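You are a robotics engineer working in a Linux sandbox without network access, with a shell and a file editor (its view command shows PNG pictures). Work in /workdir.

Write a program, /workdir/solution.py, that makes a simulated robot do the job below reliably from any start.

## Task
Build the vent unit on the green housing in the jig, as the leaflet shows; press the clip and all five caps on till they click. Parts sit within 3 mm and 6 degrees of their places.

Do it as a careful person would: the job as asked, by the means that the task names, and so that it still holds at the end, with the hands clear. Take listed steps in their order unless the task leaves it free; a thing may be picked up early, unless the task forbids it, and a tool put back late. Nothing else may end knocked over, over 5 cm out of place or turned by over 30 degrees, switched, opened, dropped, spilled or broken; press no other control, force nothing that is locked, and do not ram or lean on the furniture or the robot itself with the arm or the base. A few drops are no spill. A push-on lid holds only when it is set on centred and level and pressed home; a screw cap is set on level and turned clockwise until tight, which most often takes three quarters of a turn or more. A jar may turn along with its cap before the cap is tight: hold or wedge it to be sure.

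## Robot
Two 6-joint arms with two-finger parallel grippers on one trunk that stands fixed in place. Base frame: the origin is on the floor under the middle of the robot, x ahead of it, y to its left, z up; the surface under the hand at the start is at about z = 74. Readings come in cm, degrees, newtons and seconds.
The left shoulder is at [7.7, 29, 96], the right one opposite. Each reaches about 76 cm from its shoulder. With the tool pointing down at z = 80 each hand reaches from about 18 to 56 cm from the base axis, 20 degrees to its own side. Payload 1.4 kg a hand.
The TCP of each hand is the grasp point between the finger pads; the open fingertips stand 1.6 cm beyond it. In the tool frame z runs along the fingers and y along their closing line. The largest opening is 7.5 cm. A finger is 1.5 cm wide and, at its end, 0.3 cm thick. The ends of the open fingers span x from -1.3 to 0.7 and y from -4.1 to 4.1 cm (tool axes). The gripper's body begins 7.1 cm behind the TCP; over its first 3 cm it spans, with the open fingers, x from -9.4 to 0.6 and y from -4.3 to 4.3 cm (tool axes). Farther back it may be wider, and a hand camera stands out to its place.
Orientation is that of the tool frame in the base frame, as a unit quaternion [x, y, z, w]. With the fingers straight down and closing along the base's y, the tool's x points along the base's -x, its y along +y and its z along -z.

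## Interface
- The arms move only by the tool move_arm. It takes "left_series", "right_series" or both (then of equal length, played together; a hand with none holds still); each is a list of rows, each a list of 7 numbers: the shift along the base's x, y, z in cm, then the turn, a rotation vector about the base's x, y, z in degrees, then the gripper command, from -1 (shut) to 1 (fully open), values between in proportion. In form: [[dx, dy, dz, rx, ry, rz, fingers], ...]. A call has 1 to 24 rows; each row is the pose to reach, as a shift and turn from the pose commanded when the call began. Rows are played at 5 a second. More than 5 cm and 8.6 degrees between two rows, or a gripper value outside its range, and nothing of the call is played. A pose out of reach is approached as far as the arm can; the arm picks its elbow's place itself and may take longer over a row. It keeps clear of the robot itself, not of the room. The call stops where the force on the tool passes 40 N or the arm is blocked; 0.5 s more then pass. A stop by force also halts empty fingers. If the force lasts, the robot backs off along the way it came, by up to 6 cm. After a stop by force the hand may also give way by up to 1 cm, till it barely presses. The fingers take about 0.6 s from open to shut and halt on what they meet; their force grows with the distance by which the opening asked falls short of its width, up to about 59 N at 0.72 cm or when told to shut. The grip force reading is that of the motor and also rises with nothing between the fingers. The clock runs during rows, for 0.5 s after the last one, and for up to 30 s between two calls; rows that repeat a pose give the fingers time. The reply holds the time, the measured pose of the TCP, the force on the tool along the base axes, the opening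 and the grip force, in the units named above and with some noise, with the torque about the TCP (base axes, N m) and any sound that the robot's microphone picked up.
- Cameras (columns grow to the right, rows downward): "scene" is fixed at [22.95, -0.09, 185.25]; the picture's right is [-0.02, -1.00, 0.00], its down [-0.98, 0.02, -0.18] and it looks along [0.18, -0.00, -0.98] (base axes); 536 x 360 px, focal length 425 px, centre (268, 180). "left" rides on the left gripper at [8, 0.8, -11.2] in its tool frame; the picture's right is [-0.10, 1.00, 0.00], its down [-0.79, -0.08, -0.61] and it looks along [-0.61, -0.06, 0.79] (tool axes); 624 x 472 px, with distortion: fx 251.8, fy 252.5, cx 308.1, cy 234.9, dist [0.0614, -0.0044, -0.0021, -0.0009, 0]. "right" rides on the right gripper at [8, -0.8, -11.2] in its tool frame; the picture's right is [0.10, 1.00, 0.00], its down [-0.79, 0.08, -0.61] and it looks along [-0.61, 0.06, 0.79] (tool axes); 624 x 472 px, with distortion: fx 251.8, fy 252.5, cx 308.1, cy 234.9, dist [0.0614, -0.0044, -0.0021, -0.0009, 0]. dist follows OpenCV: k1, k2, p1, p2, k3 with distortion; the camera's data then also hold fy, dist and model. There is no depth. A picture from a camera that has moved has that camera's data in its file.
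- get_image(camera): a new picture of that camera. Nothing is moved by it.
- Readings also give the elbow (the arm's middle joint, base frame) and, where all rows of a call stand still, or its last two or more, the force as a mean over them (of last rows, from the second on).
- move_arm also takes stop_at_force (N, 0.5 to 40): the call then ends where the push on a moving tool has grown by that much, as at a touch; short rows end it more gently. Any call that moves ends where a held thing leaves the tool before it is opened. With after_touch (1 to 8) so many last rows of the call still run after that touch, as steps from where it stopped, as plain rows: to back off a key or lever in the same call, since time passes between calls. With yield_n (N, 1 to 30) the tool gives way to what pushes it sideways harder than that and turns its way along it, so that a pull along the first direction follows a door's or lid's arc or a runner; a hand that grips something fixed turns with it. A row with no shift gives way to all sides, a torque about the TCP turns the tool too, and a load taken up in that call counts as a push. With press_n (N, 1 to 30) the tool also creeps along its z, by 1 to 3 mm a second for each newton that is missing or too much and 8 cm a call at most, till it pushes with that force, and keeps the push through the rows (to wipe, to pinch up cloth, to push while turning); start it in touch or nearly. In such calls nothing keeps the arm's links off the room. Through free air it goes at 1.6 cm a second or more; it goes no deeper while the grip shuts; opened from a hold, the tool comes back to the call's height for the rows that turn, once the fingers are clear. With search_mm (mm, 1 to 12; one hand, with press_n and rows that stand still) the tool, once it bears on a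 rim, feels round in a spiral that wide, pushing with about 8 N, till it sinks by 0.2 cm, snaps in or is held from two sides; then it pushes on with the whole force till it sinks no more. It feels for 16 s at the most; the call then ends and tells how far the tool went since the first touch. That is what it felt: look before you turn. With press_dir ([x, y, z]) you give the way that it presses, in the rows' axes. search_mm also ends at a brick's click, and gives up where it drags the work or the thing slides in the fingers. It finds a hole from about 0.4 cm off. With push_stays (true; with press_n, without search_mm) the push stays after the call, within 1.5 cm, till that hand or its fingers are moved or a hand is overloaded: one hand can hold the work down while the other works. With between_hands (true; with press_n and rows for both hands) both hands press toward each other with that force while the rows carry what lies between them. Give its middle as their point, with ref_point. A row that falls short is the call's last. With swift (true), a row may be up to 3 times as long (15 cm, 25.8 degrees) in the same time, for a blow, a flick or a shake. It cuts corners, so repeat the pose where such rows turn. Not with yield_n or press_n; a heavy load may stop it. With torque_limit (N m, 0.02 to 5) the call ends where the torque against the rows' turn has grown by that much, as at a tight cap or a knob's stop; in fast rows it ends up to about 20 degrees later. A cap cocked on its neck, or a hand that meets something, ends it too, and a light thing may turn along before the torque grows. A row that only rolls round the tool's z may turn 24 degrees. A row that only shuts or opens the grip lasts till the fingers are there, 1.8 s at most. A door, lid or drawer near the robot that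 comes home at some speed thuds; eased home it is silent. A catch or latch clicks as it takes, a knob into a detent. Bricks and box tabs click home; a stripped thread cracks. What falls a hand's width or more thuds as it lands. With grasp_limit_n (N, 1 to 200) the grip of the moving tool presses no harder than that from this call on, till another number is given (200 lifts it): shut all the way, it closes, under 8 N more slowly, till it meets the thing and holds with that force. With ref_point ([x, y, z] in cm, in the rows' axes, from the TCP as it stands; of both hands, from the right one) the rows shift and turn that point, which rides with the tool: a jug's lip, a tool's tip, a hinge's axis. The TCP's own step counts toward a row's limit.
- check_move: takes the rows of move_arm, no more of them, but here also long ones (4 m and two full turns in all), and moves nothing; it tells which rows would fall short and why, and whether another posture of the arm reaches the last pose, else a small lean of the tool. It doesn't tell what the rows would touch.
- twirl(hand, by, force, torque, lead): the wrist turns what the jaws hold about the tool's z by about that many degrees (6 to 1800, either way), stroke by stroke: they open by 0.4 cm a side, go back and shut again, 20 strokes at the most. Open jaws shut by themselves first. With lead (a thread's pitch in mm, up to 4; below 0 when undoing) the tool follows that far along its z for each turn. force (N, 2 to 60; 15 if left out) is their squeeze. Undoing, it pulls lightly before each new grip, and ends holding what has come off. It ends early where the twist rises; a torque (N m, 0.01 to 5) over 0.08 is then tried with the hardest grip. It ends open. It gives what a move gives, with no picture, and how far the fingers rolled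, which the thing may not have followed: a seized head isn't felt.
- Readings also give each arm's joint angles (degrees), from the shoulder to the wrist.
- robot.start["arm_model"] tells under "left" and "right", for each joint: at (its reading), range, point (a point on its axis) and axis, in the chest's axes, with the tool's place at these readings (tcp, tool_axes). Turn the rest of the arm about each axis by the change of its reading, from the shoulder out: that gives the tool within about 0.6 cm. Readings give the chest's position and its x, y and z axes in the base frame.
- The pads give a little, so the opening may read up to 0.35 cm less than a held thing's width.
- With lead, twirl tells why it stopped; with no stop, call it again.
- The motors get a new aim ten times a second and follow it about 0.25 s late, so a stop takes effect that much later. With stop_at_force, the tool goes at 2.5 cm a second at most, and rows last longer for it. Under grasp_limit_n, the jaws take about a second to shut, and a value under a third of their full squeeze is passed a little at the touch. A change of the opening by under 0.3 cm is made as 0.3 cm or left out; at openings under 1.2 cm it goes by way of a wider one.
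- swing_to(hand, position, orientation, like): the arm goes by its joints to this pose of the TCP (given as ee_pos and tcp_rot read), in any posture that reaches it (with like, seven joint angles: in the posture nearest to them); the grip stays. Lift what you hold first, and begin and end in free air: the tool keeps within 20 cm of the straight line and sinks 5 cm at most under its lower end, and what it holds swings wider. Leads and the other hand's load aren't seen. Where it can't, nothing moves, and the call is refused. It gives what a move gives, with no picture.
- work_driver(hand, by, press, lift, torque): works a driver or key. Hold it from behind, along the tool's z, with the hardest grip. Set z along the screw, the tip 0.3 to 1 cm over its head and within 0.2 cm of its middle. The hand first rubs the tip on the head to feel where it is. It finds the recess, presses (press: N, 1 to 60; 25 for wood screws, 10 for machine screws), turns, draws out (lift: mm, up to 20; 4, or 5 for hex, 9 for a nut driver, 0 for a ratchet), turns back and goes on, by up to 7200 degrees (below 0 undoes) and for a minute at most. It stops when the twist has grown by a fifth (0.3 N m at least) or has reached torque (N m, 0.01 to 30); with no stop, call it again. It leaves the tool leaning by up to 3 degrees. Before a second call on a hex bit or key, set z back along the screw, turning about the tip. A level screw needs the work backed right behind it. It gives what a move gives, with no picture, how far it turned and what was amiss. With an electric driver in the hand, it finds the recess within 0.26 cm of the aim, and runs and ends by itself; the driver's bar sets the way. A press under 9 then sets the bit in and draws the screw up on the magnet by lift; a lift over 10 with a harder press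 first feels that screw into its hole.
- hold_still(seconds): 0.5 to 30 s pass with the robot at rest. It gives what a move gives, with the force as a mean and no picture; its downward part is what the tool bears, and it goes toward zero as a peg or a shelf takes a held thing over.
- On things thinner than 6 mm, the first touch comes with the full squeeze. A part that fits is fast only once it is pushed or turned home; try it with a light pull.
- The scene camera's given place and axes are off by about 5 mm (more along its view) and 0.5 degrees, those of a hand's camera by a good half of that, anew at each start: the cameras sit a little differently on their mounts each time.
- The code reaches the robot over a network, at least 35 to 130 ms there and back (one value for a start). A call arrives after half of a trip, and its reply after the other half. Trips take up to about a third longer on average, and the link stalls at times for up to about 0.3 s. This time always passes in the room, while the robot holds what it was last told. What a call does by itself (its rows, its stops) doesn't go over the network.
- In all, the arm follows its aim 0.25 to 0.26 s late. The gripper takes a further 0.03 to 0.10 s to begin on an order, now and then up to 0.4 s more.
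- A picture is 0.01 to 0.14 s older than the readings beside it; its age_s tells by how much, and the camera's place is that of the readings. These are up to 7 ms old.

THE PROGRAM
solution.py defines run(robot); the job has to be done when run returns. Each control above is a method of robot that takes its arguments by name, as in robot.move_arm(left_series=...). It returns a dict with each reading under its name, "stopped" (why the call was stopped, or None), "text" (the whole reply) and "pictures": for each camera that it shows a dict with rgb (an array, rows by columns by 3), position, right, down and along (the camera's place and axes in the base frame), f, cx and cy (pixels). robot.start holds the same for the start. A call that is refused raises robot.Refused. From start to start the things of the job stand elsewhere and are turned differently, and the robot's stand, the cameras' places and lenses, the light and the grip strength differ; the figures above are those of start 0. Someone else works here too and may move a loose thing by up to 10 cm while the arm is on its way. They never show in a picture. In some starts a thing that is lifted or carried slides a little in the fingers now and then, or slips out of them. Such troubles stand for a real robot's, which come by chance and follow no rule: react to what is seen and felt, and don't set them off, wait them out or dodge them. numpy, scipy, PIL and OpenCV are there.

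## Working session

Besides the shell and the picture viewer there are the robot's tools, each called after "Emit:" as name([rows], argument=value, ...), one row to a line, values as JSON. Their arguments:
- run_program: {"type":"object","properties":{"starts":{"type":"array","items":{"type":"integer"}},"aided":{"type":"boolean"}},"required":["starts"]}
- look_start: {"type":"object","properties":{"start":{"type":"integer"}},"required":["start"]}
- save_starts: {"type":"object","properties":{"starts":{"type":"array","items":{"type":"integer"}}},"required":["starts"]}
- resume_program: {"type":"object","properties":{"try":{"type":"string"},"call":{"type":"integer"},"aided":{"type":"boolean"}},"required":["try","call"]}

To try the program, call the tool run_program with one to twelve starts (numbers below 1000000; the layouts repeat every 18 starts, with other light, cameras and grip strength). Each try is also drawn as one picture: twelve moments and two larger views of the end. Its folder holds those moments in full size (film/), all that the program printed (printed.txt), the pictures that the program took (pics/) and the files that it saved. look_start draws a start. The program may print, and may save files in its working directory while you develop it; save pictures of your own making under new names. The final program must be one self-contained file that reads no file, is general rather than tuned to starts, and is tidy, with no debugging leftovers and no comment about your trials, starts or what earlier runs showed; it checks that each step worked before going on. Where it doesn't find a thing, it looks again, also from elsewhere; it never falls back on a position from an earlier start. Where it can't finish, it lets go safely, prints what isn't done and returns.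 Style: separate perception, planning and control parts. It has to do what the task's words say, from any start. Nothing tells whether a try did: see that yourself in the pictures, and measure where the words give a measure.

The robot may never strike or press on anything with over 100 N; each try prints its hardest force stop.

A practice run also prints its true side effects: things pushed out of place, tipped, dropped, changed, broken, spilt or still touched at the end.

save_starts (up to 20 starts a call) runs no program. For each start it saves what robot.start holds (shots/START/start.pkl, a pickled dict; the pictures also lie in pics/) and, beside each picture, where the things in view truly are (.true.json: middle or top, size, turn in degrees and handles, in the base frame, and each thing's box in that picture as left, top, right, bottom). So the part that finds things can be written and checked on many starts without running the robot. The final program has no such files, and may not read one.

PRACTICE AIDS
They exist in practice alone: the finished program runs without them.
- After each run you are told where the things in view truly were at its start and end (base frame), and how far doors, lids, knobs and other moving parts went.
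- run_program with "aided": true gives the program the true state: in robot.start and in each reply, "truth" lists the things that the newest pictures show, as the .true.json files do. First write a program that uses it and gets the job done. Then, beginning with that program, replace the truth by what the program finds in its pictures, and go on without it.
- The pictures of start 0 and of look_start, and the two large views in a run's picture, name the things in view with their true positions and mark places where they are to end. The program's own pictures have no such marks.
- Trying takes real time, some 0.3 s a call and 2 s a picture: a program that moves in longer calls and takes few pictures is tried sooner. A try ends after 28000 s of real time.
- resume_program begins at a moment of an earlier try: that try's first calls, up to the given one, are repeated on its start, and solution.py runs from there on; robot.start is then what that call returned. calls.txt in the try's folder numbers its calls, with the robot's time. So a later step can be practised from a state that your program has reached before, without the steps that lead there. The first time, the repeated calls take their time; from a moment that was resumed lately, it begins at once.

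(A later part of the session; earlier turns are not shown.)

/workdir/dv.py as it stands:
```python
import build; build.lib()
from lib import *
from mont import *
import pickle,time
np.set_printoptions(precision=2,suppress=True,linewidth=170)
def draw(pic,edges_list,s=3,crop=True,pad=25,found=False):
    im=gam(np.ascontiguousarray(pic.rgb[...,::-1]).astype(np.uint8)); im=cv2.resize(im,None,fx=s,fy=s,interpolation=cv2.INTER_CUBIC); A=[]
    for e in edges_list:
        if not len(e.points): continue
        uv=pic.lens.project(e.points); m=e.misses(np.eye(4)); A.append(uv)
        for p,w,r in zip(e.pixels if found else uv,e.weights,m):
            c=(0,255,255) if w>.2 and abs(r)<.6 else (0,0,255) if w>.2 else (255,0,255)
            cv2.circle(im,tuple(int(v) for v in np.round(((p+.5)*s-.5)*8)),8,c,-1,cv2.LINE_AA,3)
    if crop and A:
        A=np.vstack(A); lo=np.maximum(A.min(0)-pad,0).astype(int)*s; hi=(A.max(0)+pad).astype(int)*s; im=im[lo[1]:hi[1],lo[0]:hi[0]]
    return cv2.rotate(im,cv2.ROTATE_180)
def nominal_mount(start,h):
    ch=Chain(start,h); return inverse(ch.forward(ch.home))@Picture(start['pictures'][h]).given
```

```bash
cd /workdir && cat src/d_kinematics.py; cat mk.py devlog.py x_job.py; cat build.py
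```

```text
# ======================================================================================
# Planning: the arms' kinematics and their calibration
# ======================================================================================

TRUNK_CORNER = np.array([16.7, 49.0, 86.2])
HAND_CORNERS = np.vstack([block.corners for block in hand_shape(WIDEST).blocks + [CAMERA_BODY]])


class Chain:
    """An arm's joints as the robot describes them.  Works on rows of joint angles."""

    def __init__(self, start, side):
        model = start["arm_model"][side]
        ranges = np.array(model["range"], float)
        self.used = np.flatnonzero(ranges[:, 1] > ranges[:, 0])
        self.limits, self.home = ranges[self.used].T, np.array(model["at"])[self.used]
        chest = pose(start["chest position"], np.array(start["chest axes"]).T)
        self.points = apply(chest, np.array(model["point"])[self.used])
        self.axes = unit(np.array(model["axis"])[self.used] @ chest[:3, :3].T)
        self.end = chest @ pose(model["tcp"], Rotation.from_matrix(np.array(model["tool_axes"]).T).as_matrix())
        self.cross = np.cross(np.eye(3), self.axes[:, None])
        upper, fore = np.diff(self.points[1:4], axis=0)
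        self.straight = self.home[2] - np.degrees(np.arctan2(np.cross(upper, fore) @ self.axes[2], upper @ fore))

    def links(self, joints):
        """The tool's poses, and the points and axes of the joints."""
        angles = np.radians(np.reshape(joints, (-1, 6)) - self.home)[..., None, None]
        turns = np.eye(3) + np.sin(angles) * self.cross + (1 - np.cos(angles)) * (self.cross @ self.cross)
        steps = np.tile(np.eye(4), turns.shape[:2] + (1, 1))
        steps[..., :3, :3], steps[..., :3, 3] = turns, self.points - (turns @ self.points[..., None])[..., 0]
        for k in range(1, 6):
            steps[:, k] = steps[:, k - 1] @ steps[:, k]
        points = (steps[..., :3, :3] @ self.points[..., None])[..., 0] + steps[..., :3, 3]
        return steps[:, 5] @ self.end, points, (steps[..., :3, :3] @ self.axes[..., None])[..., 0]

    def forward(self, joints):
        return self.links(joints)[0].reshape(np.shape(joints)[:-1] + (4, 4))

    def refine(self, joints, tool):
        """Coarse readings of the joints, made to agree with the reading of the tool's pose."""
        now, points, axes = (rows[0] for rows in self.links(joints))
        J = np.hstack([np.radians(np.cross(axes, now[:3, 3] - points)), axes])
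        error = np.r_[(tool - now)[:3, 3], turn_of(tool @ inverse(now))]
        return joints + J @ np.linalg.solve(J.T @ J + np.diag([0.03] * 3 + [1.5] * 3), error)

    def solve(self, tools, seed=None, margin=0.0, offsets=0.0):
        """Joint angles that, with offsets added, come nearest to these poses, and by how far they miss them."""
        goals = np.reshape(tools, (-1, 4, 4))
        joints = np.tile(self.home if seed is None else seed, (len(goals), 1))
        if seed is None:
            wrist, aim = self.points[4] - self.points[0], apply(goals @ inverse(self.end), self.points[4]) - self.points[0]
            joints[:, 0] += self.axes[0, 2] * wrap(heading_of(aim) - heading_of(wrist))
        low, high = self.limits + [[margin], [-margin]]
        low[2] = max(low[2], self.straight + 2 * margin)
        misses, busy = np.zeros(len(goals)), np.arange(len(goals))
        for _ in range(30):
            now, points, axes = self.links(joints[busy] + offsets)
            twist = Rotation.from_matrix(goals[busy, :3, :3] @ now[:, :3, :3].transpose(0, 2, 1)).as_rotvec()
            error = np.hstack([goals[busy, :3, 3] - now[:, :3, 3], 20 * twist])
            misses[busy] = np.linalg.norm(error, axis=1)
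            J = np.concatenate([np.cross(axes, now[:, None, :3, 3] - points), 20 * axes], 2)
            damping = (0.01 + 0.3 * np.minimum(misses[busy], 10))[:, None, None] * np.eye(6)
            step = np.degrees(np.linalg.solve(J @ J.transpose(0, 2, 1) + damping, J @ error[..., None]))[..., 0]
            step *= 20 / np.maximum(np.abs(step).max(1, keepdims=True), 20)
            moved = np.clip(joints[busy] + step, low, high)
            going = np.abs(moved - joints[busy]).max(1) > 2e-3
            joints[busy], busy = moved, busy[going]
            if not len(busy):
                break
        return joints.reshape(np.shape(tools)[:-2] + (6,)), misses.reshape(np.shape(tools)[:-2])

    def slack(self, joints):
        """About how many degrees these joint angles keep from their limits, a straight elbow and the trunk."""
        room = np.minimum(joints - self.limits[0], self.limits[1] - joints).min(-1)
        tools = self.forward(joints)[..., :3, :]
        gap = (np.abs(tools[..., :3] @ HAND_CORNERS.T + tools[..., 3:]) - TRUNK_CORNER[:, None]).max(-2).min(-1)
        return np.min([room, (joints[..., 2] - self.straight) / 2, 3 * gap], 0)


class Calibration:
    """Where a hand's camera truly is, in the jig's axes, at given joint readings; learnt from views of the jig."""

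    # Spreads of the joints' offsets, of their sag, of the base's pose and of the camera's mount.
    SPREAD = np.r_[0.7, 1, 1, 3.5, 3, 3.5, 0.01, 0.7, 0.7, 0.7, 0.5, 0.2,
                   3, 3, 1, 0.2, 0.2, 2.5, 0.35, 0.35, 0.35, 0.35, 0.35, 0.35]
    SCATTER = np.square([0.06, 0.06, 0.06, 0.12, 0.12, 0.12])
    LEVERS = np.array([50, 50, 30, 15, 15, 5])

    def __init__(self, chain, base, mount):
        self.chain, self.base, self.mount = chain, base, mount
        self.errors = np.zeros(len(self.SPREAD))
        self.joints, self.cameras, self.weights = [], [], []

    def _bends(self, joints):
        tools, points, axes = self.chain.links(joints)
        weight = apply(tools, [-3.5, 0, -11])[:, None]
        return (np.cross(weight - points, -UP) * axes).sum(-1) / self.LEVERS

    def _cameras(self, joints, bends, errors):
        tools = self.chain.forward(joints + errors[:6] + errors[6:12] * bends)
        return nudged(self.base, errors[12:18]) @ tools @ nudged(self.mount, errors[18:])

    def camera(self, joints):
        return self._cameras(joints, self._bends(joints)[0], self.errors)

    def solve(self, cameras, seed=None, margin=0.0):
        """The joint readings at which the camera has these poses, and by how far they miss them."""
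        base, mount = nudged(self.base, self.errors[12:18]), nudged(self.mount, self.errors[18:])
        joints, misses = self.chain.solve(inverse(base) @ cameras @ inverse(mount), seed, margin, self.errors[:6])
        return joints - self.errors[6:12] * self._bends(joints).reshape(joints.shape), misses

    def learn(self, joints, camera, information):
        self.joints.append(joints)
        self.cameras.append(inverse(camera))
        covariance = np.linalg.inv(information) + np.diag(self.SCATTER)
        self.weights.append(np.linalg.cholesky(np.linalg.inv(covariance)).T)
        joints, backs, weights = np.array(self.joints), np.array(self.cameras), np.array(self.weights)
        bends = self._bends(joints)

        def misses(x):
            D = backs @ self._cameras(joints, bends, x)
            steps = np.hstack([D[:, :3, 3], Rotation.from_matrix(D[:, :3, :3]).as_rotvec(degrees=True)])
            return (weights @ steps[..., None]).ravel()

        for scale in (30, 4) if len(joints) < 8 else (4,):
            self.errors = robust_fit(misses, scale ** 2, self.errors, information_of(*self.SPREAD), scale, 2)[0]


"""mk.py [RUN SEAT [LAST]] : dev build, optionally resuming"""
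import sys,build,pickle,glob,base64,zlib
build.lib(); state='';last=99
if len(sys.argv)>2:
    run=sorted(glob.glob(f'/workdir/runs/{sys.argv[1]}*'))[0]; S=pickle.load(open(run+'/log.pkl','rb'))['states'][int(sys.argv[2])]
    state=base64.b64encode(zlib.compress(pickle.dumps(S))).decode(); print('resume',run.split('/')[-1],'call',S['call'])
    if len(sys.argv)>3: last=int(sys.argv[3])
elif len(sys.argv)==2: last=int(sys.argv[1])
open('solution.py','w').write(build.text()+'\n\n'+open('devlog.py').read()+f'\nSTATE={state!r}\nLAST={last}\n'+open('x_job.py').read())
import pickle, time, base64, zlib, traceback, os
np.set_printoptions(precision=2, suppress=True, linewidth=170)
DEV = dict(views=[], moves=[], fits=[], notes=[], states={}, n=0, calls=0, t=0)
def note(*a):
    t=' '.join(('%.2f'%x if isinstance(x,float) else str(x)) for x in a); DEV['notes'].append('[c%d p%d t%.0f] '%(DEV['calls'],DEV['n'],DEV['t'])+t)
class Proxy:
    def __init__(s, robot): s._r = robot; s.start = robot.start; s.Refused = robot.Refused
    def __getattr__(s, name):
        f = getattr(s._r, name)
        def call(**k):
            DEV['calls'] += 1
            try: r = f(**k)
            except s.Refused as e: note('REFUSED', name, e); raise
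            DEV['t'] = r.get('t', DEV['t'])
            if 'truth' in r and r['truth']: DEV['truth'] = r['truth']
            if name != 'get_image':
                extra = [l for l in r['text'].split('\n') if not l.startswith(('t:','left_','right_','chest','left joints','right joints')) and 'stops so far' not in l]
                if extra: note('    reply', name, ' | '.join(extra)[:330])
            return r
        return call
_look = Arm.look
def look(self):
    v = _look(self); DEV['n'] += 1; v.picture.n = DEV['n']
    DEV['views'].append(dict(n=DEV['n'], side=self.side, png=cv2.imencode('.png', v.picture.rgb.astype(np.uint8))[1], lens=v.picture.lens.__dict__, given=v.picture.given,
        camera=v.camera, anchored=v.camera, joints=self.joints, opening=self.opening, mount=self.mount, load=self.load and (self.load.kind.name, self.load.pose), taken=self.load and self.load.taken, call=DEV['calls'], bench=bench_state(), truth=DEV.get('truth')))
    return v
Arm.look = look
_learn = Arm.learn
def learn(self, camera, information):
    _learn(self, camera, information); DEV['views'][-1]['anchored'] = camera
Arm.learn = learn
def bench_state():
    b = DEV['job'].bench
    return dict(loose=[(p.kind.name,p.pose) for p in b.loose], fitted=[(p.kind.name,p.pose) for p in b.fitted], rack=b.rack)
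_play = Arm.play
def play(self, rows, **o):
    before = self.joints, self.aim; r = _play(self, rows, **o)
    DEV['moves'].append(dict(call=DEV['calls'], side=self.side, rows=np.array(rows), before=before, joints=self.joints, options=o, grip=self.grip, tool=self.tool(), reply={k:v for k,v in r.items() if k!='pictures'}))
    return r
Arm.play = play
_fit = fit_edges
def fit_edges(picture, pivot, things, others, prior, reach, start=np.zeros(6)):
    f = _fit(picture, pivot, things, others, prior, reach, start); e = f.edges
    if hasattr(picture,'n'):
        name = 'jig' if things[0][0] is JIG else ([k.name for k in KINDS if k.shape is things[0][0]]+['other'])[0]
        DEV['fits'].append(dict(n=picture.n, name=name, support=f.support, step=step_between(pivot,f.pose), uv=picture.lens.project(e.points).astype(np.float32), w=e.weights.astype(np.float32), miss=e.misses(np.eye(4)).astype(np.float32) if len(e.points) else [], pose=f.pose))
    return f
_init = Job.__init__
def init(self, robot):
    DEV['job'] = self; _init(self, robot)
Job.__init__ = init
_fill = Job.fill
def fill(self, seat):
    k = [s is seat for s in SEATS].index(True); plain = lambda o, *no: {a: (list(b) if isinstance(b, list) else b) for a, b in o.__dict__.items() if a not in no}
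    DEV['states'][k] = dict(call=DEV['calls'], seat=k, bench=bench_state(), rest=plain(self.bench, 'loose', 'fitted'), active=self.active.side,
        arms=[(plain(a, 'robot', 'chain', 'calibration', 'first_picture'), plain(a.chain), plain(a.calibration, 'chain')) for a in self.arms])
    note('=== seat', k); return _fill(self, seat)
Job.fill = fill
def restored(robot, S):
    def make(cls, d): o = cls.__new__(cls); o.__dict__.update(d); return o
    KN = {k.name: k for k in KINDS}; job = make(Job, dict(robot=robot, bench=Bench(), arms=[])); job.bench.__dict__.update(S['rest']); DEV['job'] = job
    job.bench.loose, job.bench.fitted = ([Part(KN[n], T) for n, T in S['bench'][w]] for w in ('loose', 'fitted'))
    for a, c, k in S['arms']:
        arm = make(Arm, dict(dict(clicked=False, drag=.5), **a)); arm.robot = robot; arm.chain = make(Chain, c); arm.calibration = make(Calibration, k); arm.calibration.chain = arm.chain; job.arms.append(arm)
    job.active = [a for a in job.arms if a.side == S['active']][0]; DEV['calls'] = S['call']
    return job
def dump(robot):
    job = DEV['job']
    DEV['start'] = {k:v for k,v in robot.start.items() if k!='pictures'}
    DEV['cal'] = {a.side:(a.calibration.base,a.calibration.errors,a.mount) for a in job.arms}
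    DEV['walls'] = job.bench.walls; DEV['off'] = job.bench.off_table; DEV['bench']=bench_state(); DEV.pop('job')
    pickle.dump(DEV, open('log.pkl','wb')); open('notes.txt','w').write('\n'.join(DEV['notes'])+'\n')
def run(robot):
    robot=Proxy(robot)
    try:
        if STATE:
            S=pickle.loads(zlib.decompress(base64.b64decode(STATE))); job=restored(robot,S); first=S['seat']
        else:
            job=Job(robot); job.survey(); first=0
            note('missing',[k.name for k in job.bench.missing()])
        for seat in SEATS[first:LAST+1]: job.fill(seat)
        job.park(job.active)
    except Exception:
        traceback.print_exc(); note(traceback.format_exc())
    note('cpu %.0f'%time.process_time())
    dump(robot)
import glob,sys
def text(): return ''.join(open(f).read() for f in sorted(glob.glob('/workdir/src/*.py')))
def lib(): open('/workdir/lib.py','w').write(text())
if __name__=='__main__':
    lib()
    if len(sys.argv)>1:
        t=text().rstrip()+'\n'
        for f in sys.argv[1:]:
            if f!='final': t+='\n\n'+open(f).read()
        open('/workdir/solution.py','w').write(t)
```

```bash
cd /workdir && cut -c1-200 runs/022_start22/notes.txt | head -150
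```

```text
[c190 p0 t0] === seat 3
[c190 p0 t0] filter cost 16.0 [ 8.99 28.42] -> [6.3  0.   2.87] tilt 18
[c193 p1 t319]   measure 0.93/0.95 [-0.13  0.12 -0.06]
[c195 p2 t321]   measure 0.75/0.92 [-0.04 -0.02 -0.01]
[c200 p2 t326]   take left lean 37 err [-0.01 -0.09 -0.04] [ 0.02  0.02 -0.09] open 0.41
[c202 p3 t331]   load 0.98/1.00 35 [ 0.01 -0.   -0.   -0.12  0.06 -0.15] moved [-0.01 -0.01 -0.01] anchor True [-0.06  0.08 -0.01]
[c207 p4 t336]   load 0.98/1.00 33 [ 0.01 -0.    0.   -0.05 -0.23 -0.24] moved [-0.01 -0.01  0.02] anchor True [-0.1  -0.2   0.02]
[c211 p4 t340]   gate True [-0.06 -0.26  4.1  -3.89 -0.01 -1.26]
[c216 p4 t345]   down [ 0.05 -0.38  3.41 -4.3  -0.43 -1.39] 0.35
[c219 p4 t356]   stir [-0.08 -0.03  3.02 -0.19  0.02 -0.34]
[c224 p4 t360]   down [-0.02 -0.07  3.04 -0.21 -0.02 -0.3 ] 0.35
[c225 p5 t360]   load 0.69/0.87 15 [ 0.    0.   -0.01 -0.03 -0.01 -0.19] moved [ 0.01  0.02 -0.02] anchor True [ 0.14  0.21 -0.06]
[c225 p5 t360]   seated: in-hand error [0.13 0.16 0.08] camera at [-1.4  17.04  7.44]
[c230 p6 t368]   fitted 0.34 [ 0.    0.01 -0.06 -0.63 -0.06  0.02]
[c232 p7 t373]   fitted 0.91 [-0.02 -0.02  0.03 -0.33  0.19  0.07]
[c232 p7 t373] === seat 4
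[c232 p7 t373] filter cost 8.7 [ 8.99 32.92] -> [-0.   -6.3   1.18] tilt 0
[c234 p8 t377]   measure 0.99/0.99 [-0.12  0.25 -0.1 ]
[c236 p9 t380]   measure 0.99/0.91 [ 0.08 -0.15  0.15]
[c240 p9 t384]   take left lean 42 err [0.07 0.1  0.03] [ 0.04  0.03 -0.07] open 0.40
[c242 p10 t388]   load 0.71/0.95 41 [-0.02 -0.   -0.11  0.1   0.75 -0.21] moved [-0.05 -0.   -0.13] anchor True [-0.01 -0.11 -0.17]
[c248 p11 t396]   load 0.86/0.93 44 [-0.02 -0.   -0.11  0.11  0.76 -0.22] moved [ 0. -0.  0.] anchor True [0.08 0.1  0.03]
[c252 p11 t399]   gate True [ 0.3   0.13  4.18 -0.15 -4.19 -0.13]
[c259 p11 t406]   down [ 0.41 -0.16  3.15 -0.39 -4.62 -0.1 ] 0.34
[c262 p11 t417]   stir [ 0.01  0.05  2.43 -0.18  0.11  0.23]
[c272 p11 t427]   down [ 0.17 -0.13  1.14 -0.42 -0.31  0.22] 0.58
[c273 p12 t427]   load 0.11/0.74 19 [-0.    0.   -0.06  0.03 -0.01 -0.17] moved [0.05 0.   0.07] anchor True [-0.1  -0.    0.08]
[c273 p12 t427]   seated: in-hand error [ 0.13 -0.12  0.11] camera at [-15.74   0.7    6.14]
[c277 p13 t433]   fitted 0.62 [-0.    0.05  0.02 -0.9  -0.12  0.41]
[c277 p13 t433] === seat 5
[c277 p13 t433] filter cost 5.9 [ 8.99 23.92] -> [0.   6.3  1.18] tilt 0
[c279 p14 t437]   measure 0.93/0.95 [-0.11  0.07  0.07]
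[c281 p15 t439]   measure 0.14/0.75 [-0.02  0.08 -0.01]
[c286 p15 t444]   take left lean 32 err [0.09 0.03 0.04] [ 0.01 -0.03 -0.18] open 0.40
[c288 p16 t448]   load 0.76/0.85 53 [ 0.    0.01  0.01  0.1   0.13 -0.31] moved [-0.    0.01  0.  ] anchor True [-0.   -0.14 -0.06]
[c293 p17 t454]   load 0.77/0.87 55 [ 0.01  0.02  0.    0.02  0.08 -0.18] moved [ 0.01  0.01 -0.01] anchor True [0.07 0.13 0.02]
[c298 p17 t458]   gate True [ 0.28  0.01  4.02 -0.38 -4.28 -0.17]
[c302 p17 t462]   down [ 0.33 -0.02  3.27 -0.39 -4.41 -0.11] 0.37
[c305 p17 t473]   stir [-0.01  0.16  2.86  0.19 -0.18  0.22]
[c311 p17 t479]   down [ 0.08  0.08  1.19  0.03 -0.44  0.18] 0.43
[c312 p18 t479]   load 0.35/0.80 30 [ 0.    0.02  0.04 -0.18  0.08 -0.05] moved [-0.   -0.    0.04] anchor True [-0.04 -0.09  0.03]
[c312 p18 t479]   seated: in-hand error [ 0.04 -0.01  0.08] camera at [-14.93   0.75   8.51]
[c316 p19 t485]   fitted 0.37 [ 0.   -0.    0.01 -0.05 -0.12  0.12]
[c318 p20 t488]   fitted 0.91 [ 0.01  0.01 -0.01 -0.09 -0.05 -0.2 ]
[c318 p20 t488] === seat 6
[c318 p20 t488] filter cost 6.9 [ 8.99 19.42] -> [-6.3   0.    1.18] tilt 0
[c320 p21 t492]   measure 0.98/0.99 [-0.12  0.01  0.03]
[c322 p22 t494]   measure 0.51/0.84 [ 0.07  0.05 -0.02]
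[c330 p22 t502]   take left lean 32 err [ 0.02 -0.01 -0.05] [ 0.05 -0.02  0.  ] open 0.40
[c332 p23 t507]   load 0.98/0.98 55 [-0.    0.01 -0.01  0.15  0.15 -0.15] moved [ 0.01  0.01 -0.01] anchor True [-0.02  0.1  -0.05]
[c337 p24 t512]   load 0.98/1.00 49 [-0.    0.01  0.    0.05  0.01 -0.12] moved [-0.01 -0.    0.01] anchor True [-0.05 -0.01 -0.02]
[c339 p24 t514]   gate True [-0.02 -0.22  4.21 -3.88  0.18 -0.12]
[c345 p24 t520]   down [ 0.02 -0.29  3.23 -4.14  0.11 -0.15] 0.48
[c348 p24 t531]   stir [-0.19  0.17  2.39  0.09  0.43 -0.22]
[c358 p24 t541]   down [-0.08 -0.02  1.14 -0.12  0.11 -0.14] 0.37
[c359 p25 t541]   load 0.73/0.85 27 [-0.   -0.01  0.   -0.07  0.04 -0.18] moved [-0.02 -0.   -0.  ] anchor True [ 0.08 -0.01  0.06]
[c359 p25 t541]   seated: in-hand error [-0.02 -0.03  0.02] camera at [ 0.79 14.89  8.66]
[c363 p26 t546]   fitted 0.21 [ 0.    0.    0.01 -0.2   0.12 -0.01]
[c365 p27 t551]   fitted 0.77 [-0.   -0.    0.04 -0.28 -0.32  0.25]
[c365 p27 t551] === seat 7
[c365 p27 t551] rubber damper cost 7.3 [ -1.95 -13.45] -> [ 5.6  -5.6   4.11] tilt 0
[c368 p28 t564]   measure 0.97/0.88 [ 0.25  0.1  -0.14]
[c377 p28 t574]   table True -0.25
[c379 p29 t576]   measure 0.99/0.66 [-0.21  0.03 -0.  ]
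[c382 p29 t581]   take right lean 37 err [ 0.09 -0.08 -0.03] [ 0.02 -0.08 -0.09] open 1.61
[c384 p30 t585]   load 0.72/0.43 61 [0. 0. 0. 0. 0. 0.] moved [0. 0. 0.] anchor True [-0.   -0.03  0.01]
[c390 p31 t591]   load 0.90/0.51 61 [ 0.02  0.01 -0.06 -0.05 -0.43  0.  ] moved [ 0.02  0.02 -0.06] anchor True [-0.01 -0.11  0.06]
[c395 p31 t596]   gate True [-0.07 -0.07  6.2   0.08 -0.48 -0.06]
[c405 p31 t605]   down [ 0.14  0.13  4.12  0.1  -0.65  0.11] 0.30
[c406 p32 t605]   load 0.66/0.46 46 [ 0.02  0.01 -0.06 -0.05 -0.43  0.  ] moved [0. 0. 0.] anchor True [-0.   -0.03  0.04]
[c406 p32 t605]   seated: in-hand error [0.13 0.11 0.05] camera at [-10.84  -7.48   5.65]
[c410 p33 t611]   fitted 0.80 [-0.   -0.03 -0.05 -0.14 -0.78 -0.  ]
[c410 p33 t611] === seat 8
[c410 p33 t611] rubber damper cost 8.1 [-16.63 -16.96] -> [5.6  5.6  4.11] tilt 0
[c413 p34 t623]   measure 0.99/0.92 [ 0.49 -0.5   0.01]
[c421 p34 t633]   table True 0.30
[c423 p35 t636]   measure 0.99/0.90 [ 0.02 -0.16 -0.  ]
[c425 p35 t639]   take left lean 37 err [-0.11  0.07 -0.05] [0.   0.1  0.09] open 1.64
[c427 p36 t643]   load 0.58/0.40 62 [0. 0. 0. 0. 0. 0.] moved [0. 0. 0.] anchor True [ 0.02 -0.08  0.02]
[c433 p37 t649]   load 0.55/0.41 63 [0. 0. 0. 0. 0. 0.] moved [0. 0. 0.] anchor True [-0.09 -0.11  0.02]
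[c436 p37 t652]   gate True [-0.05  0.03  6.18  0.24 -0.09  0.02]
[c438 p37 t654]   down [ 0.07 -0.17  6.15  0.06 -0.5  -0.12] 0.30
[c440 p37 t661]   stir [ 0.06 -0.07  6.1  -0.1  -0.1  -0.05]
[c444 p37 t664]   down [ 0.26 -0.23  5.81 -0.36 -0.75 -0.11] 0.30
[c446 p37 t671]   stir [-0.1  -0.07  5.69 -0.22  0.27 -0.17]
[c449 p37 t673]   down [ 0.03 -0.06  5.58 -0.32 -0.09 -0.13] 0.30
[c450 p38 t673]   load 0.60/0.56 39 [ 0.13 -0.    0.19 -1.16  6.95  0.15] moved [-0.01 -0.02  0.19] anchor True [-0.02  0.1   0.03]
[c450 p38 t673]   touch error 0.21
[c456 p39 t682]   load 0.56/0.44 41 [0. 0. 0. 0. 0. 0.] moved [0. 0. 0.] anchor True [ 0.08  0.13 -0.05]
[c460 p39 t686]   gate True [-0.   -0.06  6.25 -0.18 -0.24 -0.09]
[c462 p39 t687]   down [ 0.29 -0.12  6.13 -0.47 -0.96 -0.07] 0.56
[c464 p39 t694]   stir [ 0.21  0.13  6.1  -0.05 -0.36  0.02]
[c474 p39 t703]   down [ 0.73 -0.16  4.46 -0.66 -1.74 -0.  ] 1.06
[c475 p40 t703]   load 0.45/0.48 33 [0. 0. 0. 0. 0. 0.] moved [0. 0. 0.] anchor True [-0.03 -0.11  0.11]
[c475 p40 t703]   seated: in-hand error [ 0.71 -0.27  0.46] camera at [-11.19   7.44   4.04]
[c479 p41 t709]   fitted 0.20 [ 0.07  0.09  0.22 -2.77  1.74  0.  ]
[c481 p42 t713]   fitted 0.01 [ 0.01 -0.01  0.3   0.06  0.07 -0.  ]
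[c483 p43 t717]   fitted 0.17 [ 0.04  0.02  0.22 -0.27  0.18 -0.  ]
[c483 p43 t717]   TROUBLE the rubber damper doesn't sit on its place
[c488 p45 t726] rubber damper cost 1.8 [ -4.57 -18.44] -> [-15.  -6.   0.] tilt 0
[c491 p46 t738]   measure 0.97/0.93 [-0.39  0.28 -0.13]
[c500 p46 t749]   table True -0.29
[c502 p47 t751]   measure 0.99/0.78 [-0.04 -0.03 -0.  ]
[c505 p47 t755]   take right lean 7 err [ 0.05 -0.04 -0.02] [-0.1  -0.03 -0.24] open 1.63
[c518 p47 t773] rubber damper cost 7.8 [-15.02  -5.95] -> [5.6  5.6  4.11] tilt 0
[c521 p48 t784]   measure 0.99/0.87 [ 0.34 -0.5  -0.02]
[c529 p48 t794]   table True 0.24
[c531 p49 t796]   measure 0.99/0.83 [ 0.2  -0.08 -0.  ]
[c537 p49 t803]   take left lean 37 err [-0.   -0.05 -0.1 ] [-0.03 -0.   -0.24] open 1.63
[c539 p50 t807]   load 0.63/0.32 53 [0. 0. 0. 0. 0. 0.] moved [0. 0. 0.] anchor True [-0.17 -0.07  0.09]
[c545 p51 t814]   load 0.65/0.35 54 [0. 0. 0. 0. 0. 0.] moved [0. 0. 0.] anchor True [ 0.04 -0.05 -0.05]
[c549 p51 t818]   gate True [ 0.07 -0.06  6.19 -0.39 -0.73 -0.11]
[c552 p51 t820]   down [ 0.1  -0.04  6.08 -0.46 -0.98 -0.1 ] 0.30
[c554 p51 t827]   stir [ 0.05 -0.01  6.23 -0.17 -0.04 -0.1 ]
[c557 p51 t830]   down [ 0.05 -0.1   6.11 -0.18 -0.26 -0.13] 0.30
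[c559 p51 t836]   stir [ 0.17  0.04  6.35 -0.27 -0.21  0.08]
[c562 p51 t839]   down [ 0.16 -0.08  6.11 -0.31 -0.44 -0.06] 0.36
[c563 p52 t839]   load 0.60/0.35 51 [0. 0. 0. 0. 0. 0.] moved [0. 0. 0.] anchor True [ 0.06  0.03 -0.03]
[c563 p52 t839]   touch error -0.08
[c570 p53 t847]   load 0.63/0.41 51 [0. 0. 0. 0. 0. 0.] moved [0. 0. 0.] anchor True [ 0.01 -0.11 -0.07]
[c572 p53 t849]   gate True [-0.05  0.01  6.14 -0.04  0.02 -0.16]
[c575 p53 t852]   down [ 0.01 -0.09  5.84 -0.2  -0.26 -0.22] 0.30
[c577 p53 t858]   stir [-0.18  0.01  4.89  0.21  0.32 -0.14]
[c584 p53 t865]   down [-0.05 -0.01  4.73  0.05  0.06 -0.15] 0.30
[c586 p53 t872]   stir [-0.05  0.09  4.77 -0.24  0.14 -0.09]
[c593 p53 t878]   down [-0.09 -0.07  4.73 -0.31  0.04 -0.25] 0.30
[c594 p54 t878]   load 0.63/0.48 54 [0. 0. 0. 0. 0. 0.] moved [0. 0. 0.] anchor True [-0.03  0.18  0.14]
[c594 p54 t878]   touch error 1.13
[c600 p55 t886]   load 0.67/0.57 53 [ 0.02  0.02  0.06 -0.02  0.41  0.09] moved [0.03 0.01 0.06] anchor True [ 0.04  0.03 -0.07]
[c604 p55 t890]   gate True [-0.03  0.04  6.13  0.06  0.58  0.11]
[c606 p55 t891]   down [0.01 0.03 6.05 0.05 0.55 0.11] 0.30
[c608 p55 t898]   stir [-0.16  0.2   4.92  0.15  0.6   0.02]
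[c615 p55 t905]   down [-0.19  0.11  4.83  0.05  0.25 -0.08] 0.30
[c617 p55 t911]   stir [-0.22  0.14  4.9   0.07  0.49 -0.03]
[c624 p55 t918]   down [-0.18  0.1   4.78 -0.04  0.39 -0.01] 0.30
[c625 p56 t918]   load 0.63/0.44 54 [ 0.02  0.02  0.06 -0.02  0.41  0.09] moved [0. 0. 0.] anchor True [-0.03  0.06  0.11]
[c625 p56 t918]   touch error 1.11
[c632 p57 t926]   load 0.65/0.43 51 [ 0.02  0.02  0.06 -0.02  0.41  0.09] moved [0. 0. 0.] anchor True [ 0.12 -0.01 -0.12]
[c633 p57 t928]   gate True [ 0.04  0.02  6.22  0.12  0.41 -0.19]
[c639 p57 t934]   down [ 0.07 -0.07  4.86  0.03  0.15 -0.13] 0.41
[c641 p57 t940]   stir [ 0.1   0.04  4.96 -0.01 -0.1  -0.03]
[c648 p57 t947]   down [ 0.11 -0.06  4.76 -0.06 -0.27 -0.09] 0.41
[c650 p57 t954]   stir [ 0.02  0.1   4.86 -0.24  0.13 -0.08]
[c657 p57 t960]   down [ 0.12  0.02  4.79 -0.3  -0.03 -0.1 ] 0.41
[c658 p58 t960]   load 0.37/0.36 53 [ 0.02  0.02  0.06 -0.02  0.41  0.09] moved [0. 0. 0.] anchor True [-0.07 -0.03  0.08]
[c658 p58 t960]   touch error 1.13
[c666 p59 t969]   load 0.63/0.40 50 [ 0.02  0.02  0.06 -0.02  0.41  0.09] moved [0. 0. 0.] anchor True [ 0.03 -0.08 -0.03]
[c672 p59 t975]   gate True [-0.03  0.06  6.05  0.41  0.32 -0.07]
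[c674 p59 t977]   down [ 0.07  0.03  6.08  0.31  0.04 -0.07] 0.43
[c676 p59 t984]   stir [-0.17  0.15  4.98  0.08  0.69 -0.11]
```

View /workdir/runs/022_start22/film.png

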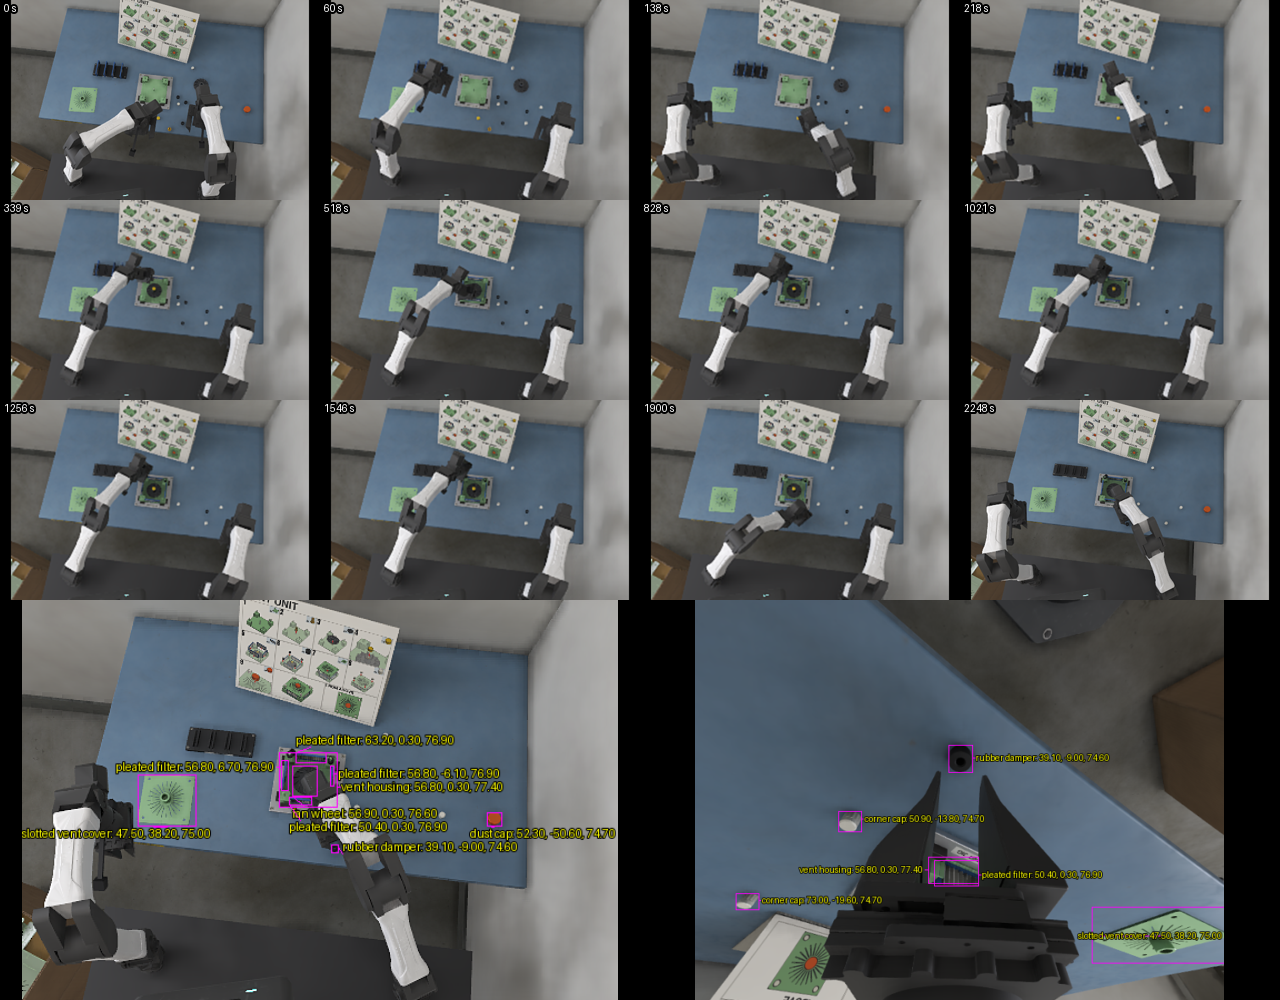

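```bash
cd /workdir && cat rv.py t26.py t20.py; python3 t20.py 022 466 480 "rubber damper" | cut -c1-220
```

```text
"""review helpers: python3 rv.py RUN first last [crop]"""
from dv import *
import json,sys,glob
HOUS={**{s:(51.8,5.3) for s in(0,3,5,11,16)},**{s:(41.8,15.3) for s in(1,2,6,9,14)},4:(56.8,.3),**{s:(51.8,10.3) for s in(7,8,10)},12:(51.8,.3),13:(51.8,.3),15:(46.8,15.3),17:(51.8,15.3)}
KN={k.name:k for k in KINDS}
def load(run):
    run=sorted(glob.glob(f'/workdir/runs/{run}*'))[0]; return pickle.load(open(run+'/log.pkl','rb'))
def pic_of(v):
    rgb=cv2.imdecode(v['png'],1); l=v['lens']; G=v['given']
    return Picture(dict(rgb=rgb,f=l['focal'][0],fy=l['focal'][1],cx=l['centre'][0]+.5,cy=l['centre'][1]+.5,dist=[l[k] for k in('k1','k2','p1','p2','k3')],position=G[:3,3],right=G[:3,0],down=G[:3,1],along=G[:3,2]))
def view_of(v,anchored=True):
    op=v['opening']
    th=[(hand_shape(op),np.eye(4))]+([(KN[v['load'][0]].shape,v['load'][1])] if v['load'] else [])
    return View(pic_of(v),v['anchored'] if anchored else v['camera'],seen_from(v['mount'],th))
def bench_of(b,D=None):
    B=Bench(); B.loose=[Part(KN[n],T) for n,T in b['loose']]; B.fitted=[Part(KN[n],T) for n,T in b['fitted']]; B.rack=b['rack']
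    if D: B.walls=D['walls']; B.off_table=D['off']
    return B
def overlay(D,n,box=None,s=1,dots=True):
    v=D['views'][n-1]; im=gam(cv2.imdecode(v['png'],1)[...,::-1].copy()); im=cv2.resize(im,None,fx=s,fy=s,interpolation=cv2.INTER_CUBIC)
    for f in D['fits'] if dots else []:
        if f['n']==n and (f['support']>.3 or f['name']=='jig'):
            for p,w,r in zip(f['uv'],f['w'],f['miss']):
                c=(0,255,255) if w>.2 and abs(r)<.7 else (0,0,255) if w>.2 else (255,0,255)
                cv2.circle(im,tuple(int(x) for x in np.round(((p+.5)*s-.5)*8)),6 if s<2 else 8,c,-1,cv2.LINE_AA,3)
    im=cv2.rotate(im,cv2.ROTATE_180)
    return im if box is None else im[box[1]*s:box[3]*s,box[0]*s:box[2]*s]
def sheet(D,ns,box=None,s=1,cols=4,scale=1,dots=True):
    mont([overlay(D,n,box,s,dots) for n in ns],cols,'/workdir/v/m.png',scale,['p%d c%d %s'%(n,D['views'][n-1]['call'],D['views'][n-1]['side'][0]) for n in ns])
def truth(s):
    T=json.load(open(f'/workdir/shots/{s%18}/pics/000_scene.true.json'))['things']
    for h in('left','right'):
        for t in json.load(open(f'/workdir/shots/{s%18}/pics/000_{h}.true.json'))['things']:
            if not any(t['centre']==u['centre'] for u in T): T.append(t)
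    return [(t['name'],np.array(t['centre'][:2])-HOUS[s%18]) for t in T]
if __name__=='__main__':
    D=load(sys.argv[1]); ns=[int(x) for x in sys.argv[2].split(',')] if ',' in sys.argv[2] else list(range(int(sys.argv[2]),min(int(sys.argv[3]),len(D['views']))+1))
    m=sys.argv[-1]
    if m=='c': sheet(D,ns,(190,170,430,370),2,3 if len(ns)<=9 else 4,1 if len(ns)<=9 else .8)
    elif m=='p': sheet(D,ns,(190,170,430,370),2,3 if len(ns)<=9 else 4,1 if len(ns)<=9 else .8,False)
    else: sheet(D,ns,None,1,4 if len(ns)>6 else 3 if len(ns)>4 else 2,.62 if len(ns)>6 else .8 if len(ns)>4 else 1)
from rv import *
ims=[];names=[]
for spec in sys.argv[1:]:
    run,ns=spec.split(':'); D=load(run)
    for n in map(int,ns.split(',')):
        fs=[f for f in D['fits'] if f['n']==n and f['name']!='jig' and len(f['uv'])]; f=max(fs,key=lambda f:f["support"]); D2=dict(D,fits=[dict(f,support=1)])
        c=np.array([623,471])-f['uv'].mean(0); r=int(max(np.ptp(f['uv'],axis=0).max()*.7,24)); s=max(400//(2*r),1); x,y=c.astype(int)
        im=overlay(D2,n,(max(x-r,0),max(y-r,0),x+r,y+r),s,True); ims.append(cv2.resize(im,(400,400))); names.append(run+' p%d %.2f'%(n,f['support']))
mont(ims,4,'/workdir/v/m.png',1,names)
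from rv import *
D=load(sys.argv[1]); a,b=int(sys.argv[2]),int(sys.argv[3]); name=sys.argv[4] if len(sys.argv)>4 else None
H=np.array(HOUS[int(glob.glob(f'runs/{sys.argv[1]}*')[0].split('start')[1])%18]+(74,))
ch={s:Chain(D['start'],s) for s in('left','right')}
for m in D['moves']:
    if a<=m['call']<=b:
        r=m['rows']; c=ch[m['side']]; lead=(c.forward(r[-1])-c.forward(m['joints']))[:3,3]
        T=[t for t in m['reply'].get('truth') or [] if name and name in t['name']]; T=sorted(T,key=lambda t:np.linalg.norm(np.array(t['centre'])-H-m['tool'][:3,3]))[:1]
        print(m['call'],m['side'][0],len(r),'tool',m['tool'][:3,3],'lead',lead,'F',m['reply'][m['side']+'_contact_force'],'w',m['reply'][m['side']+'_gripper_width'],*[(np.array(t['centre'])-H,t.get('tilt')) for t in T],m['options'] or '',m['reply']['stopped'] or '')
466 l 1 tool [5.33 5.84 7.62] lead [-0.19 -0.03 -0.62] F [-1.4, 0.6, 1.2] w 1.63 (array([6.4, 5.1, 6.3]), 22)  
467 l 1 tool [5.42 5.83 7.56] lead [-0.28 -0.02 -0.86] F [0.3, 0.2, 0.8] w 1.63 (array([6.5, 5.1, 6.3]), 22)  
468 l 1 tool [5.56 5.73 7.4 ] lead [-0.42  0.08 -1.01] F [-0.4, -0.6, 0.6] w 1.63 (array([6.6, 5. , 6.2]), 21)  
469 l 1 tool [5.58 5.6  7.15] lead [-0.44  0.21 -1.06] F [-2.0, 0.8, 0.8] w 1.63 (array([6.7, 5. , 5.9]), 21)  
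470 l 1 tool [5.63 5.67 6.78] lead [-0.49  0.14 -0.99] F [1.3, -0.5, 0.0] w 1.63 (array([6.7, 5. , 5.5]), 21)  
471 l 2 tool [5.63 5.69 6.34] lead [-0.5   0.12 -1.06] F [2.0, 0.1, 1.3] w 1.63 (array([6.7, 5. , 5.1]), 21)  
472 l 2 tool [5.68 5.74 6.1 ] lead [-0.55  0.07 -1.32] F [-0.3, 0.5, 0.9] w 1.63 (array([6.7, 5. , 4.9]), 21)  
473 l 2 tool [5.71 5.7  6.03] lead [-0.58  0.1  -1.71] F [-0.6, 1.4, 2.3] w 1.63 (array([6.8, 5. , 4.8]), 21)  
474 l 1 tool [5.84 5.68 5.98] lead [-0.71  0.13 -2.06] F [-2.0, 1.5, 3.8] w 1.63 (array([6.9, 4.9, 4.8]), 20)  
477 l 3 tool [5.92 5.71 6.22] lead [-0.11 -0.15 -0.13] F [-0.4, 0.9, 1.3] w 2.74 (array([6.9, 5.1, 4.3]), 16)  
478 l 8 tool [5.91 5.67 9.87] lead [0.01 0.04 0.35] F [-1.7, 1.4, -0.2] w 2.74 (array([6.9, 5.1, 4.3]), 16)  
480 l 13 tool [-0.55  3.39 15.98] lead [-0.08 -0.03 -0.17] F [-3.3, 1.9, 0.0] w 2.74 (array([6.9, 5.1, 4.3]), 16)  
```

```bash
cd /workdir && python3 t20.py 022 411 466 "rubber damper" | cut -c1-220; python3 rv.py 022 35,36,37,38,39,40,41,42,43 p
```

```text
411 r 18 tool [-29.79 -36.05  23.6 ] lead [-0.01 -0.15 -0.01] F [-1.7, 0.1, -1.1] w 2.7 (array([ -8.2, -29.7,   0.6]), 0)  
412 l 22 tool [-16.93 -16.36   8.05] lead [-0.05  0.01 -0.15] F [-0.9, 1.6, -1.1] w 3.8 (array([-16.2, -17.3,   0.6]), 0)  
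414 l 7 tool [-16.72 -16.8    3.25] lead [ 0.22 -0.05 -0.04] F [-1.2, -0.2, -0.5] w 3.8 (array([-16.2, -17.3,   0.6]), 0)  
415 l 2 tool [-16.55 -16.83   3.08] lead [ 0.16 -0.05 -0.27] F [-0.5, 1.8, 0.3] w 3.8 (array([-16.2, -17.3,   0.6]), 0)  
416 l 2 tool [-16.5  -16.89   2.72] lead [ 0.14  0.01 -0.32] F [-0.1, 0.0, 0.4] w 3.8 (array([-16.2, -17.3,   0.6]), 0)  
417 l 2 tool [-16.4  -16.9    2.31] lead [ 0.05  0.03 -0.31] F [-2.0, 0.6, 0.3] w 3.8 (array([-16.2, -17.3,   0.6]), 0)  
418 l 2 tool [-16.34 -17.     2.11] lead [-0.06  0.16 -0.51] F [1.4, -1.8, -0.8] w 3.8 (array([-16.2, -17.3,   0.6]), 0)  
419 l 2 tool [-16.4  -16.97   1.86] lead [-0.08  0.2  -0.67] F [0.0, 0.9, 3.8] w 3.8 (array([-16.2, -17.3,   0.6]), 0)  
420 l 2 tool [-16.53 -17.11   1.89] lead [-0.01  0.4  -1.1 ] F [1.3, 0.0, 2.6] w 3.8 (array([-16.2, -17.3,   0.6]), 0)  
421 l 2 tool [-16.39 -16.99   1.82] lead [-0.13  0.41 -1.44] F [-0.3, 1.9, 6.2] w 3.8 (array([-16.2, -17.3,   0.6]), 0)  
422 l 7 tool [-16.99 -16.18   2.  ] lead [ 0.19 -0.03  0.3 ] F [-1.7, 1.2, 0.4] w 3.8 (array([-16.2, -17.3,   0.6]), 0)  
424 l 1 tool [-16.9  -16.3    2.15] lead [0.2  0.   0.15] F [-2.0, 1.7, 0.0] w 3.8 (array([-16.2, -17.3,   0.6]), 0)  
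425 l 3 tool [-16.78 -16.27   2.28] lead [ 0.08 -0.03  0.02] F [-0.1, 0.2, -0.1] w 1.64 (array([-16.2, -17.3,   0.6]), 0) {'grasp_limit_n': 12} 
426 l 15 tool [ 4.85  5.94 10.04] lead [ 0.06  0.06 -0.05] F [-2.8, 1.9, -1.2] w 1.64 (array([5.9, 5.3, 8.5]), 0)  
428 l 3 tool [ 4.87  5.96 10.01] lead [ 0.03  0.04 -0.03] F [0.2, -0.9, -0.2] w 1.64 (array([5.9, 5.3, 8.5]), 0)  
429 l 2 tool [4.89 5.97 9.89] lead [ 0.03  0.05 -0.36] F [-0.3, 0.4, 0.4] w 1.64 (array([5.9, 5.3, 8.4]), 0)  
430 l 2 tool [4.97 5.86 9.55] lead [-0.05  0.17 -0.47] F [2.1, -0.9, 1.2] w 1.64 (array([6. , 5.2, 8.1]), 0)  
431 l 2 tool [4.95 6.   9.06] lead [-0.06  0.1  -0.43] F [0.6, -0.6, -0.3] w 1.64 (array([5.9, 5.3, 7.5]), 0)  
432 l 1 tool [4.98 6.   8.76] lead [-0.11  0.1  -0.5 ] F [0.0, 0.1, -0.2] w 1.64 (array([5.9, 5.3, 7.3]), 0)  
434 l 1 tool [4.74 5.99 8.34] lead [ 0.03  0.06 -0.21] F [-4.1, 1.6, 0.5] w 1.64 (array([5.8, 5.4, 6.8]), 0)  
435 l 1 tool [4.67 5.91 8.25] lead [ 0.18  0.14 -0.27] F [-4.6, 2.0, 0.9] w 1.64 (array([5.8, 5.4, 6.8]), 0)  
436 l 1 tool [4.86 6.02 8.17] lead [ 0.11  0.07 -0.18] F [-1.2, 1.3, 0.1] w 1.64 (array([5.9, 5.4, 6.6]), 0)  
437 l 1 tool [4.97 6.02 8.17] lead [ 0.    0.07 -0.49] F [-0.3, -0.4, 0.6] w 1.64 (array([6. , 5.4, 6.6]), 0)  
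438 l 1 tool [4.96 5.83 8.13] lead [ 0.01  0.25 -0.76] F [3.8, -1.3, 1.4] w 1.64 (array([6.1, 5.4, 6.6]), 1)  
439 l 24 tool [4.95 6.03 7.99] lead [-1.15  0.44 -1.61] F [-1.2, 0.2, 1.0] w 1.64 (array([6. , 5.4, 6.5]), 10)  
440 l 2 tool [4.96 5.93 8.09] lead [-0.06  0.07 -0.1 ] F [2.0, -0.6, 0.6] w 1.64 (array([6. , 5.4, 6.5]), 10)  
441 l 1 tool [4.97 5.85 8.02] lead [-0.06  0.15 -0.34] F [-0.8, 0.7, 1.3] w 1.64 (array([6. , 5.4, 6.5]), 12)  
442 l 1 tool [5.04 5.91 7.96] lead [-0.14  0.08 -0.58] F [0.7, -0.8, 1.4] w 1.64 (array([6. , 5.4, 6.5]), 15)  
443 l 1 tool [5.15 5.86 7.81] lead [-0.25  0.14 -0.73] F [-3.6, 1.9, 1.5] w 1.64 (array([6.1, 5.4, 6.4]), 25)  
444 l 1 tool [5.14 5.79 7.78] lead [-0.24  0.21 -1.  ] F [-0.7, 0.4, 1.9] w 1.64 (array([6.1, 5.4, 6.4]), 25)  
445 l 24 tool [4.74 5.97 7.57] lead [-0.96  0.51 -1.54] F [-2.2, 0.8, 1.4] w 1.63 (array([5.7, 5.5, 6.1]), 27)  
446 l 2 tool [4.82 5.94 7.68] lead [ 0.09  0.06 -0.12] F [2.6, -1.0, 0.0] w 1.63 (array([5.7, 5.5, 6.2]), 26)  
447 l 1 tool [4.9  6.1  7.61] lead [-0.   -0.1  -0.35] F [-2.4, 0.9, 0.0] w 1.63 (array([5.8, 5.5, 6.2]), 26)  
448 l 1 tool [4.91 5.94 7.58] lead [-0.    0.06 -0.63] F [0.1, 0.1, 1.6] w 1.63 (array([5.8, 5.5, 6.2]), 26)  
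449 l 1 tool [4.93 5.96 7.56] lead [-0.03  0.04 -0.91] F [-0.1, -0.5, 2.8] w 1.63 (array([5.9, 5.5, 6.1]), 27)  
451 l 12 tool [5.13 6.   9.26] lead [ 0.02 -0.18  0.28] F [3.2, -1.3, -0.2] w 1.63 (array([6.2, 5.4, 7.8]), 21)  
452 l 2 tool [5.15 5.8  9.24] lead [ 0.01 -0.08 -0.15] F [-0.3, 0.9, -0.4] w 1.63 (array([6.3, 5.3, 7.9]), 21)  
453 l 2 tool [5.3  5.87 9.08] lead [-0.14 -0.14 -0.44] F [4.6, -2.8, -0.2] w 1.63 (array([6.4, 5.3, 7.7]), 20)  
454 l 2 tool [5.16 5.74 8.7 ] lead [-0.08 -0.04 -0.52] F [1.8, 0.2, 0.7] w 1.63 (array([6.4, 5.3, 7.4]), 20)  
455 l 2 tool [5.14 5.75 8.23] lead [-0.07 -0.01 -0.5 ] F [-0.4, -0.2, 0.4] w 1.63 (array([6.3, 5.3, 6.9]), 20)  
457 l 1 tool [5.2 5.9 8. ] lead [-0.09 -0.05 -0.47] F [0.0, -1.1, 0.6] w 1.63 (array([6.3, 5.3, 6.7]), 20)  
458 l 1 tool [5.21 5.88 7.92] lead [-0.12 -0.08 -0.53] F [-1.7, 0.3, 0.8] w 1.63 (array([6.3, 5.3, 6.6]), 20)  
459 l 1 tool [5.21 5.87 7.8 ] lead [-0.16 -0.1  -0.57] F [0.7, -0.8, -0.3] w 1.63 (array([6.3, 5.3, 6.5]), 20)  
460 l 1 tool [5.14 5.77 7.79] lead [-0.12 -0.01 -0.55] F [0.0, 0.3, 0.7] w 1.63 (array([6.2, 5.2, 6.5]), 20)  
461 l 1 tool [5.2  5.79 7.7 ] lead [-0.19 -0.04 -0.77] F [0.6, 0.4, 1.0] w 1.63 (array([6.3, 5.2, 6.4]), 20)  
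462 l 1 tool [5.41 5.71 7.66] lead [-0.4   0.04 -1.04] F [2.5, -1.2, 0.8] w 1.63 (array([6.5, 5.1, 6.4]), 20)  
463 l 24 tool [5.24 5.83 7.6 ] lead [-1.34  0.5  -1.88] F [1.2, -0.7, 1.9] w 1.63 (array([6.4, 5.1, 6.4]), 22)  
464 l 2 tool [5.35 5.95 7.64] lead [-0.21 -0.13 -0.03] F [-3.2, 1.6, 0.8] w 1.63 (array([6.4, 5.1, 6.4]), 22)  
465 l 1 tool [5.33 5.89 7.63] lead [-0.19 -0.07 -0.33] F [0.3, 0.8, 0.7] w 1.63 (array([6.4, 5.1, 6.4]), 22)  
466 l 1 tool [5.33 5.84 7.62] lead [-0.19 -0.03 -0.62] F [-1.4, 0.6, 1.2] w 1.63 (array([6.4, 5.1, 6.3]), 22)  
```

```bash
cd /workdir && python3 t26.py 022:28,29,30,31,34,35,36,37,38,39,49,50
```

```text
(no output)
```

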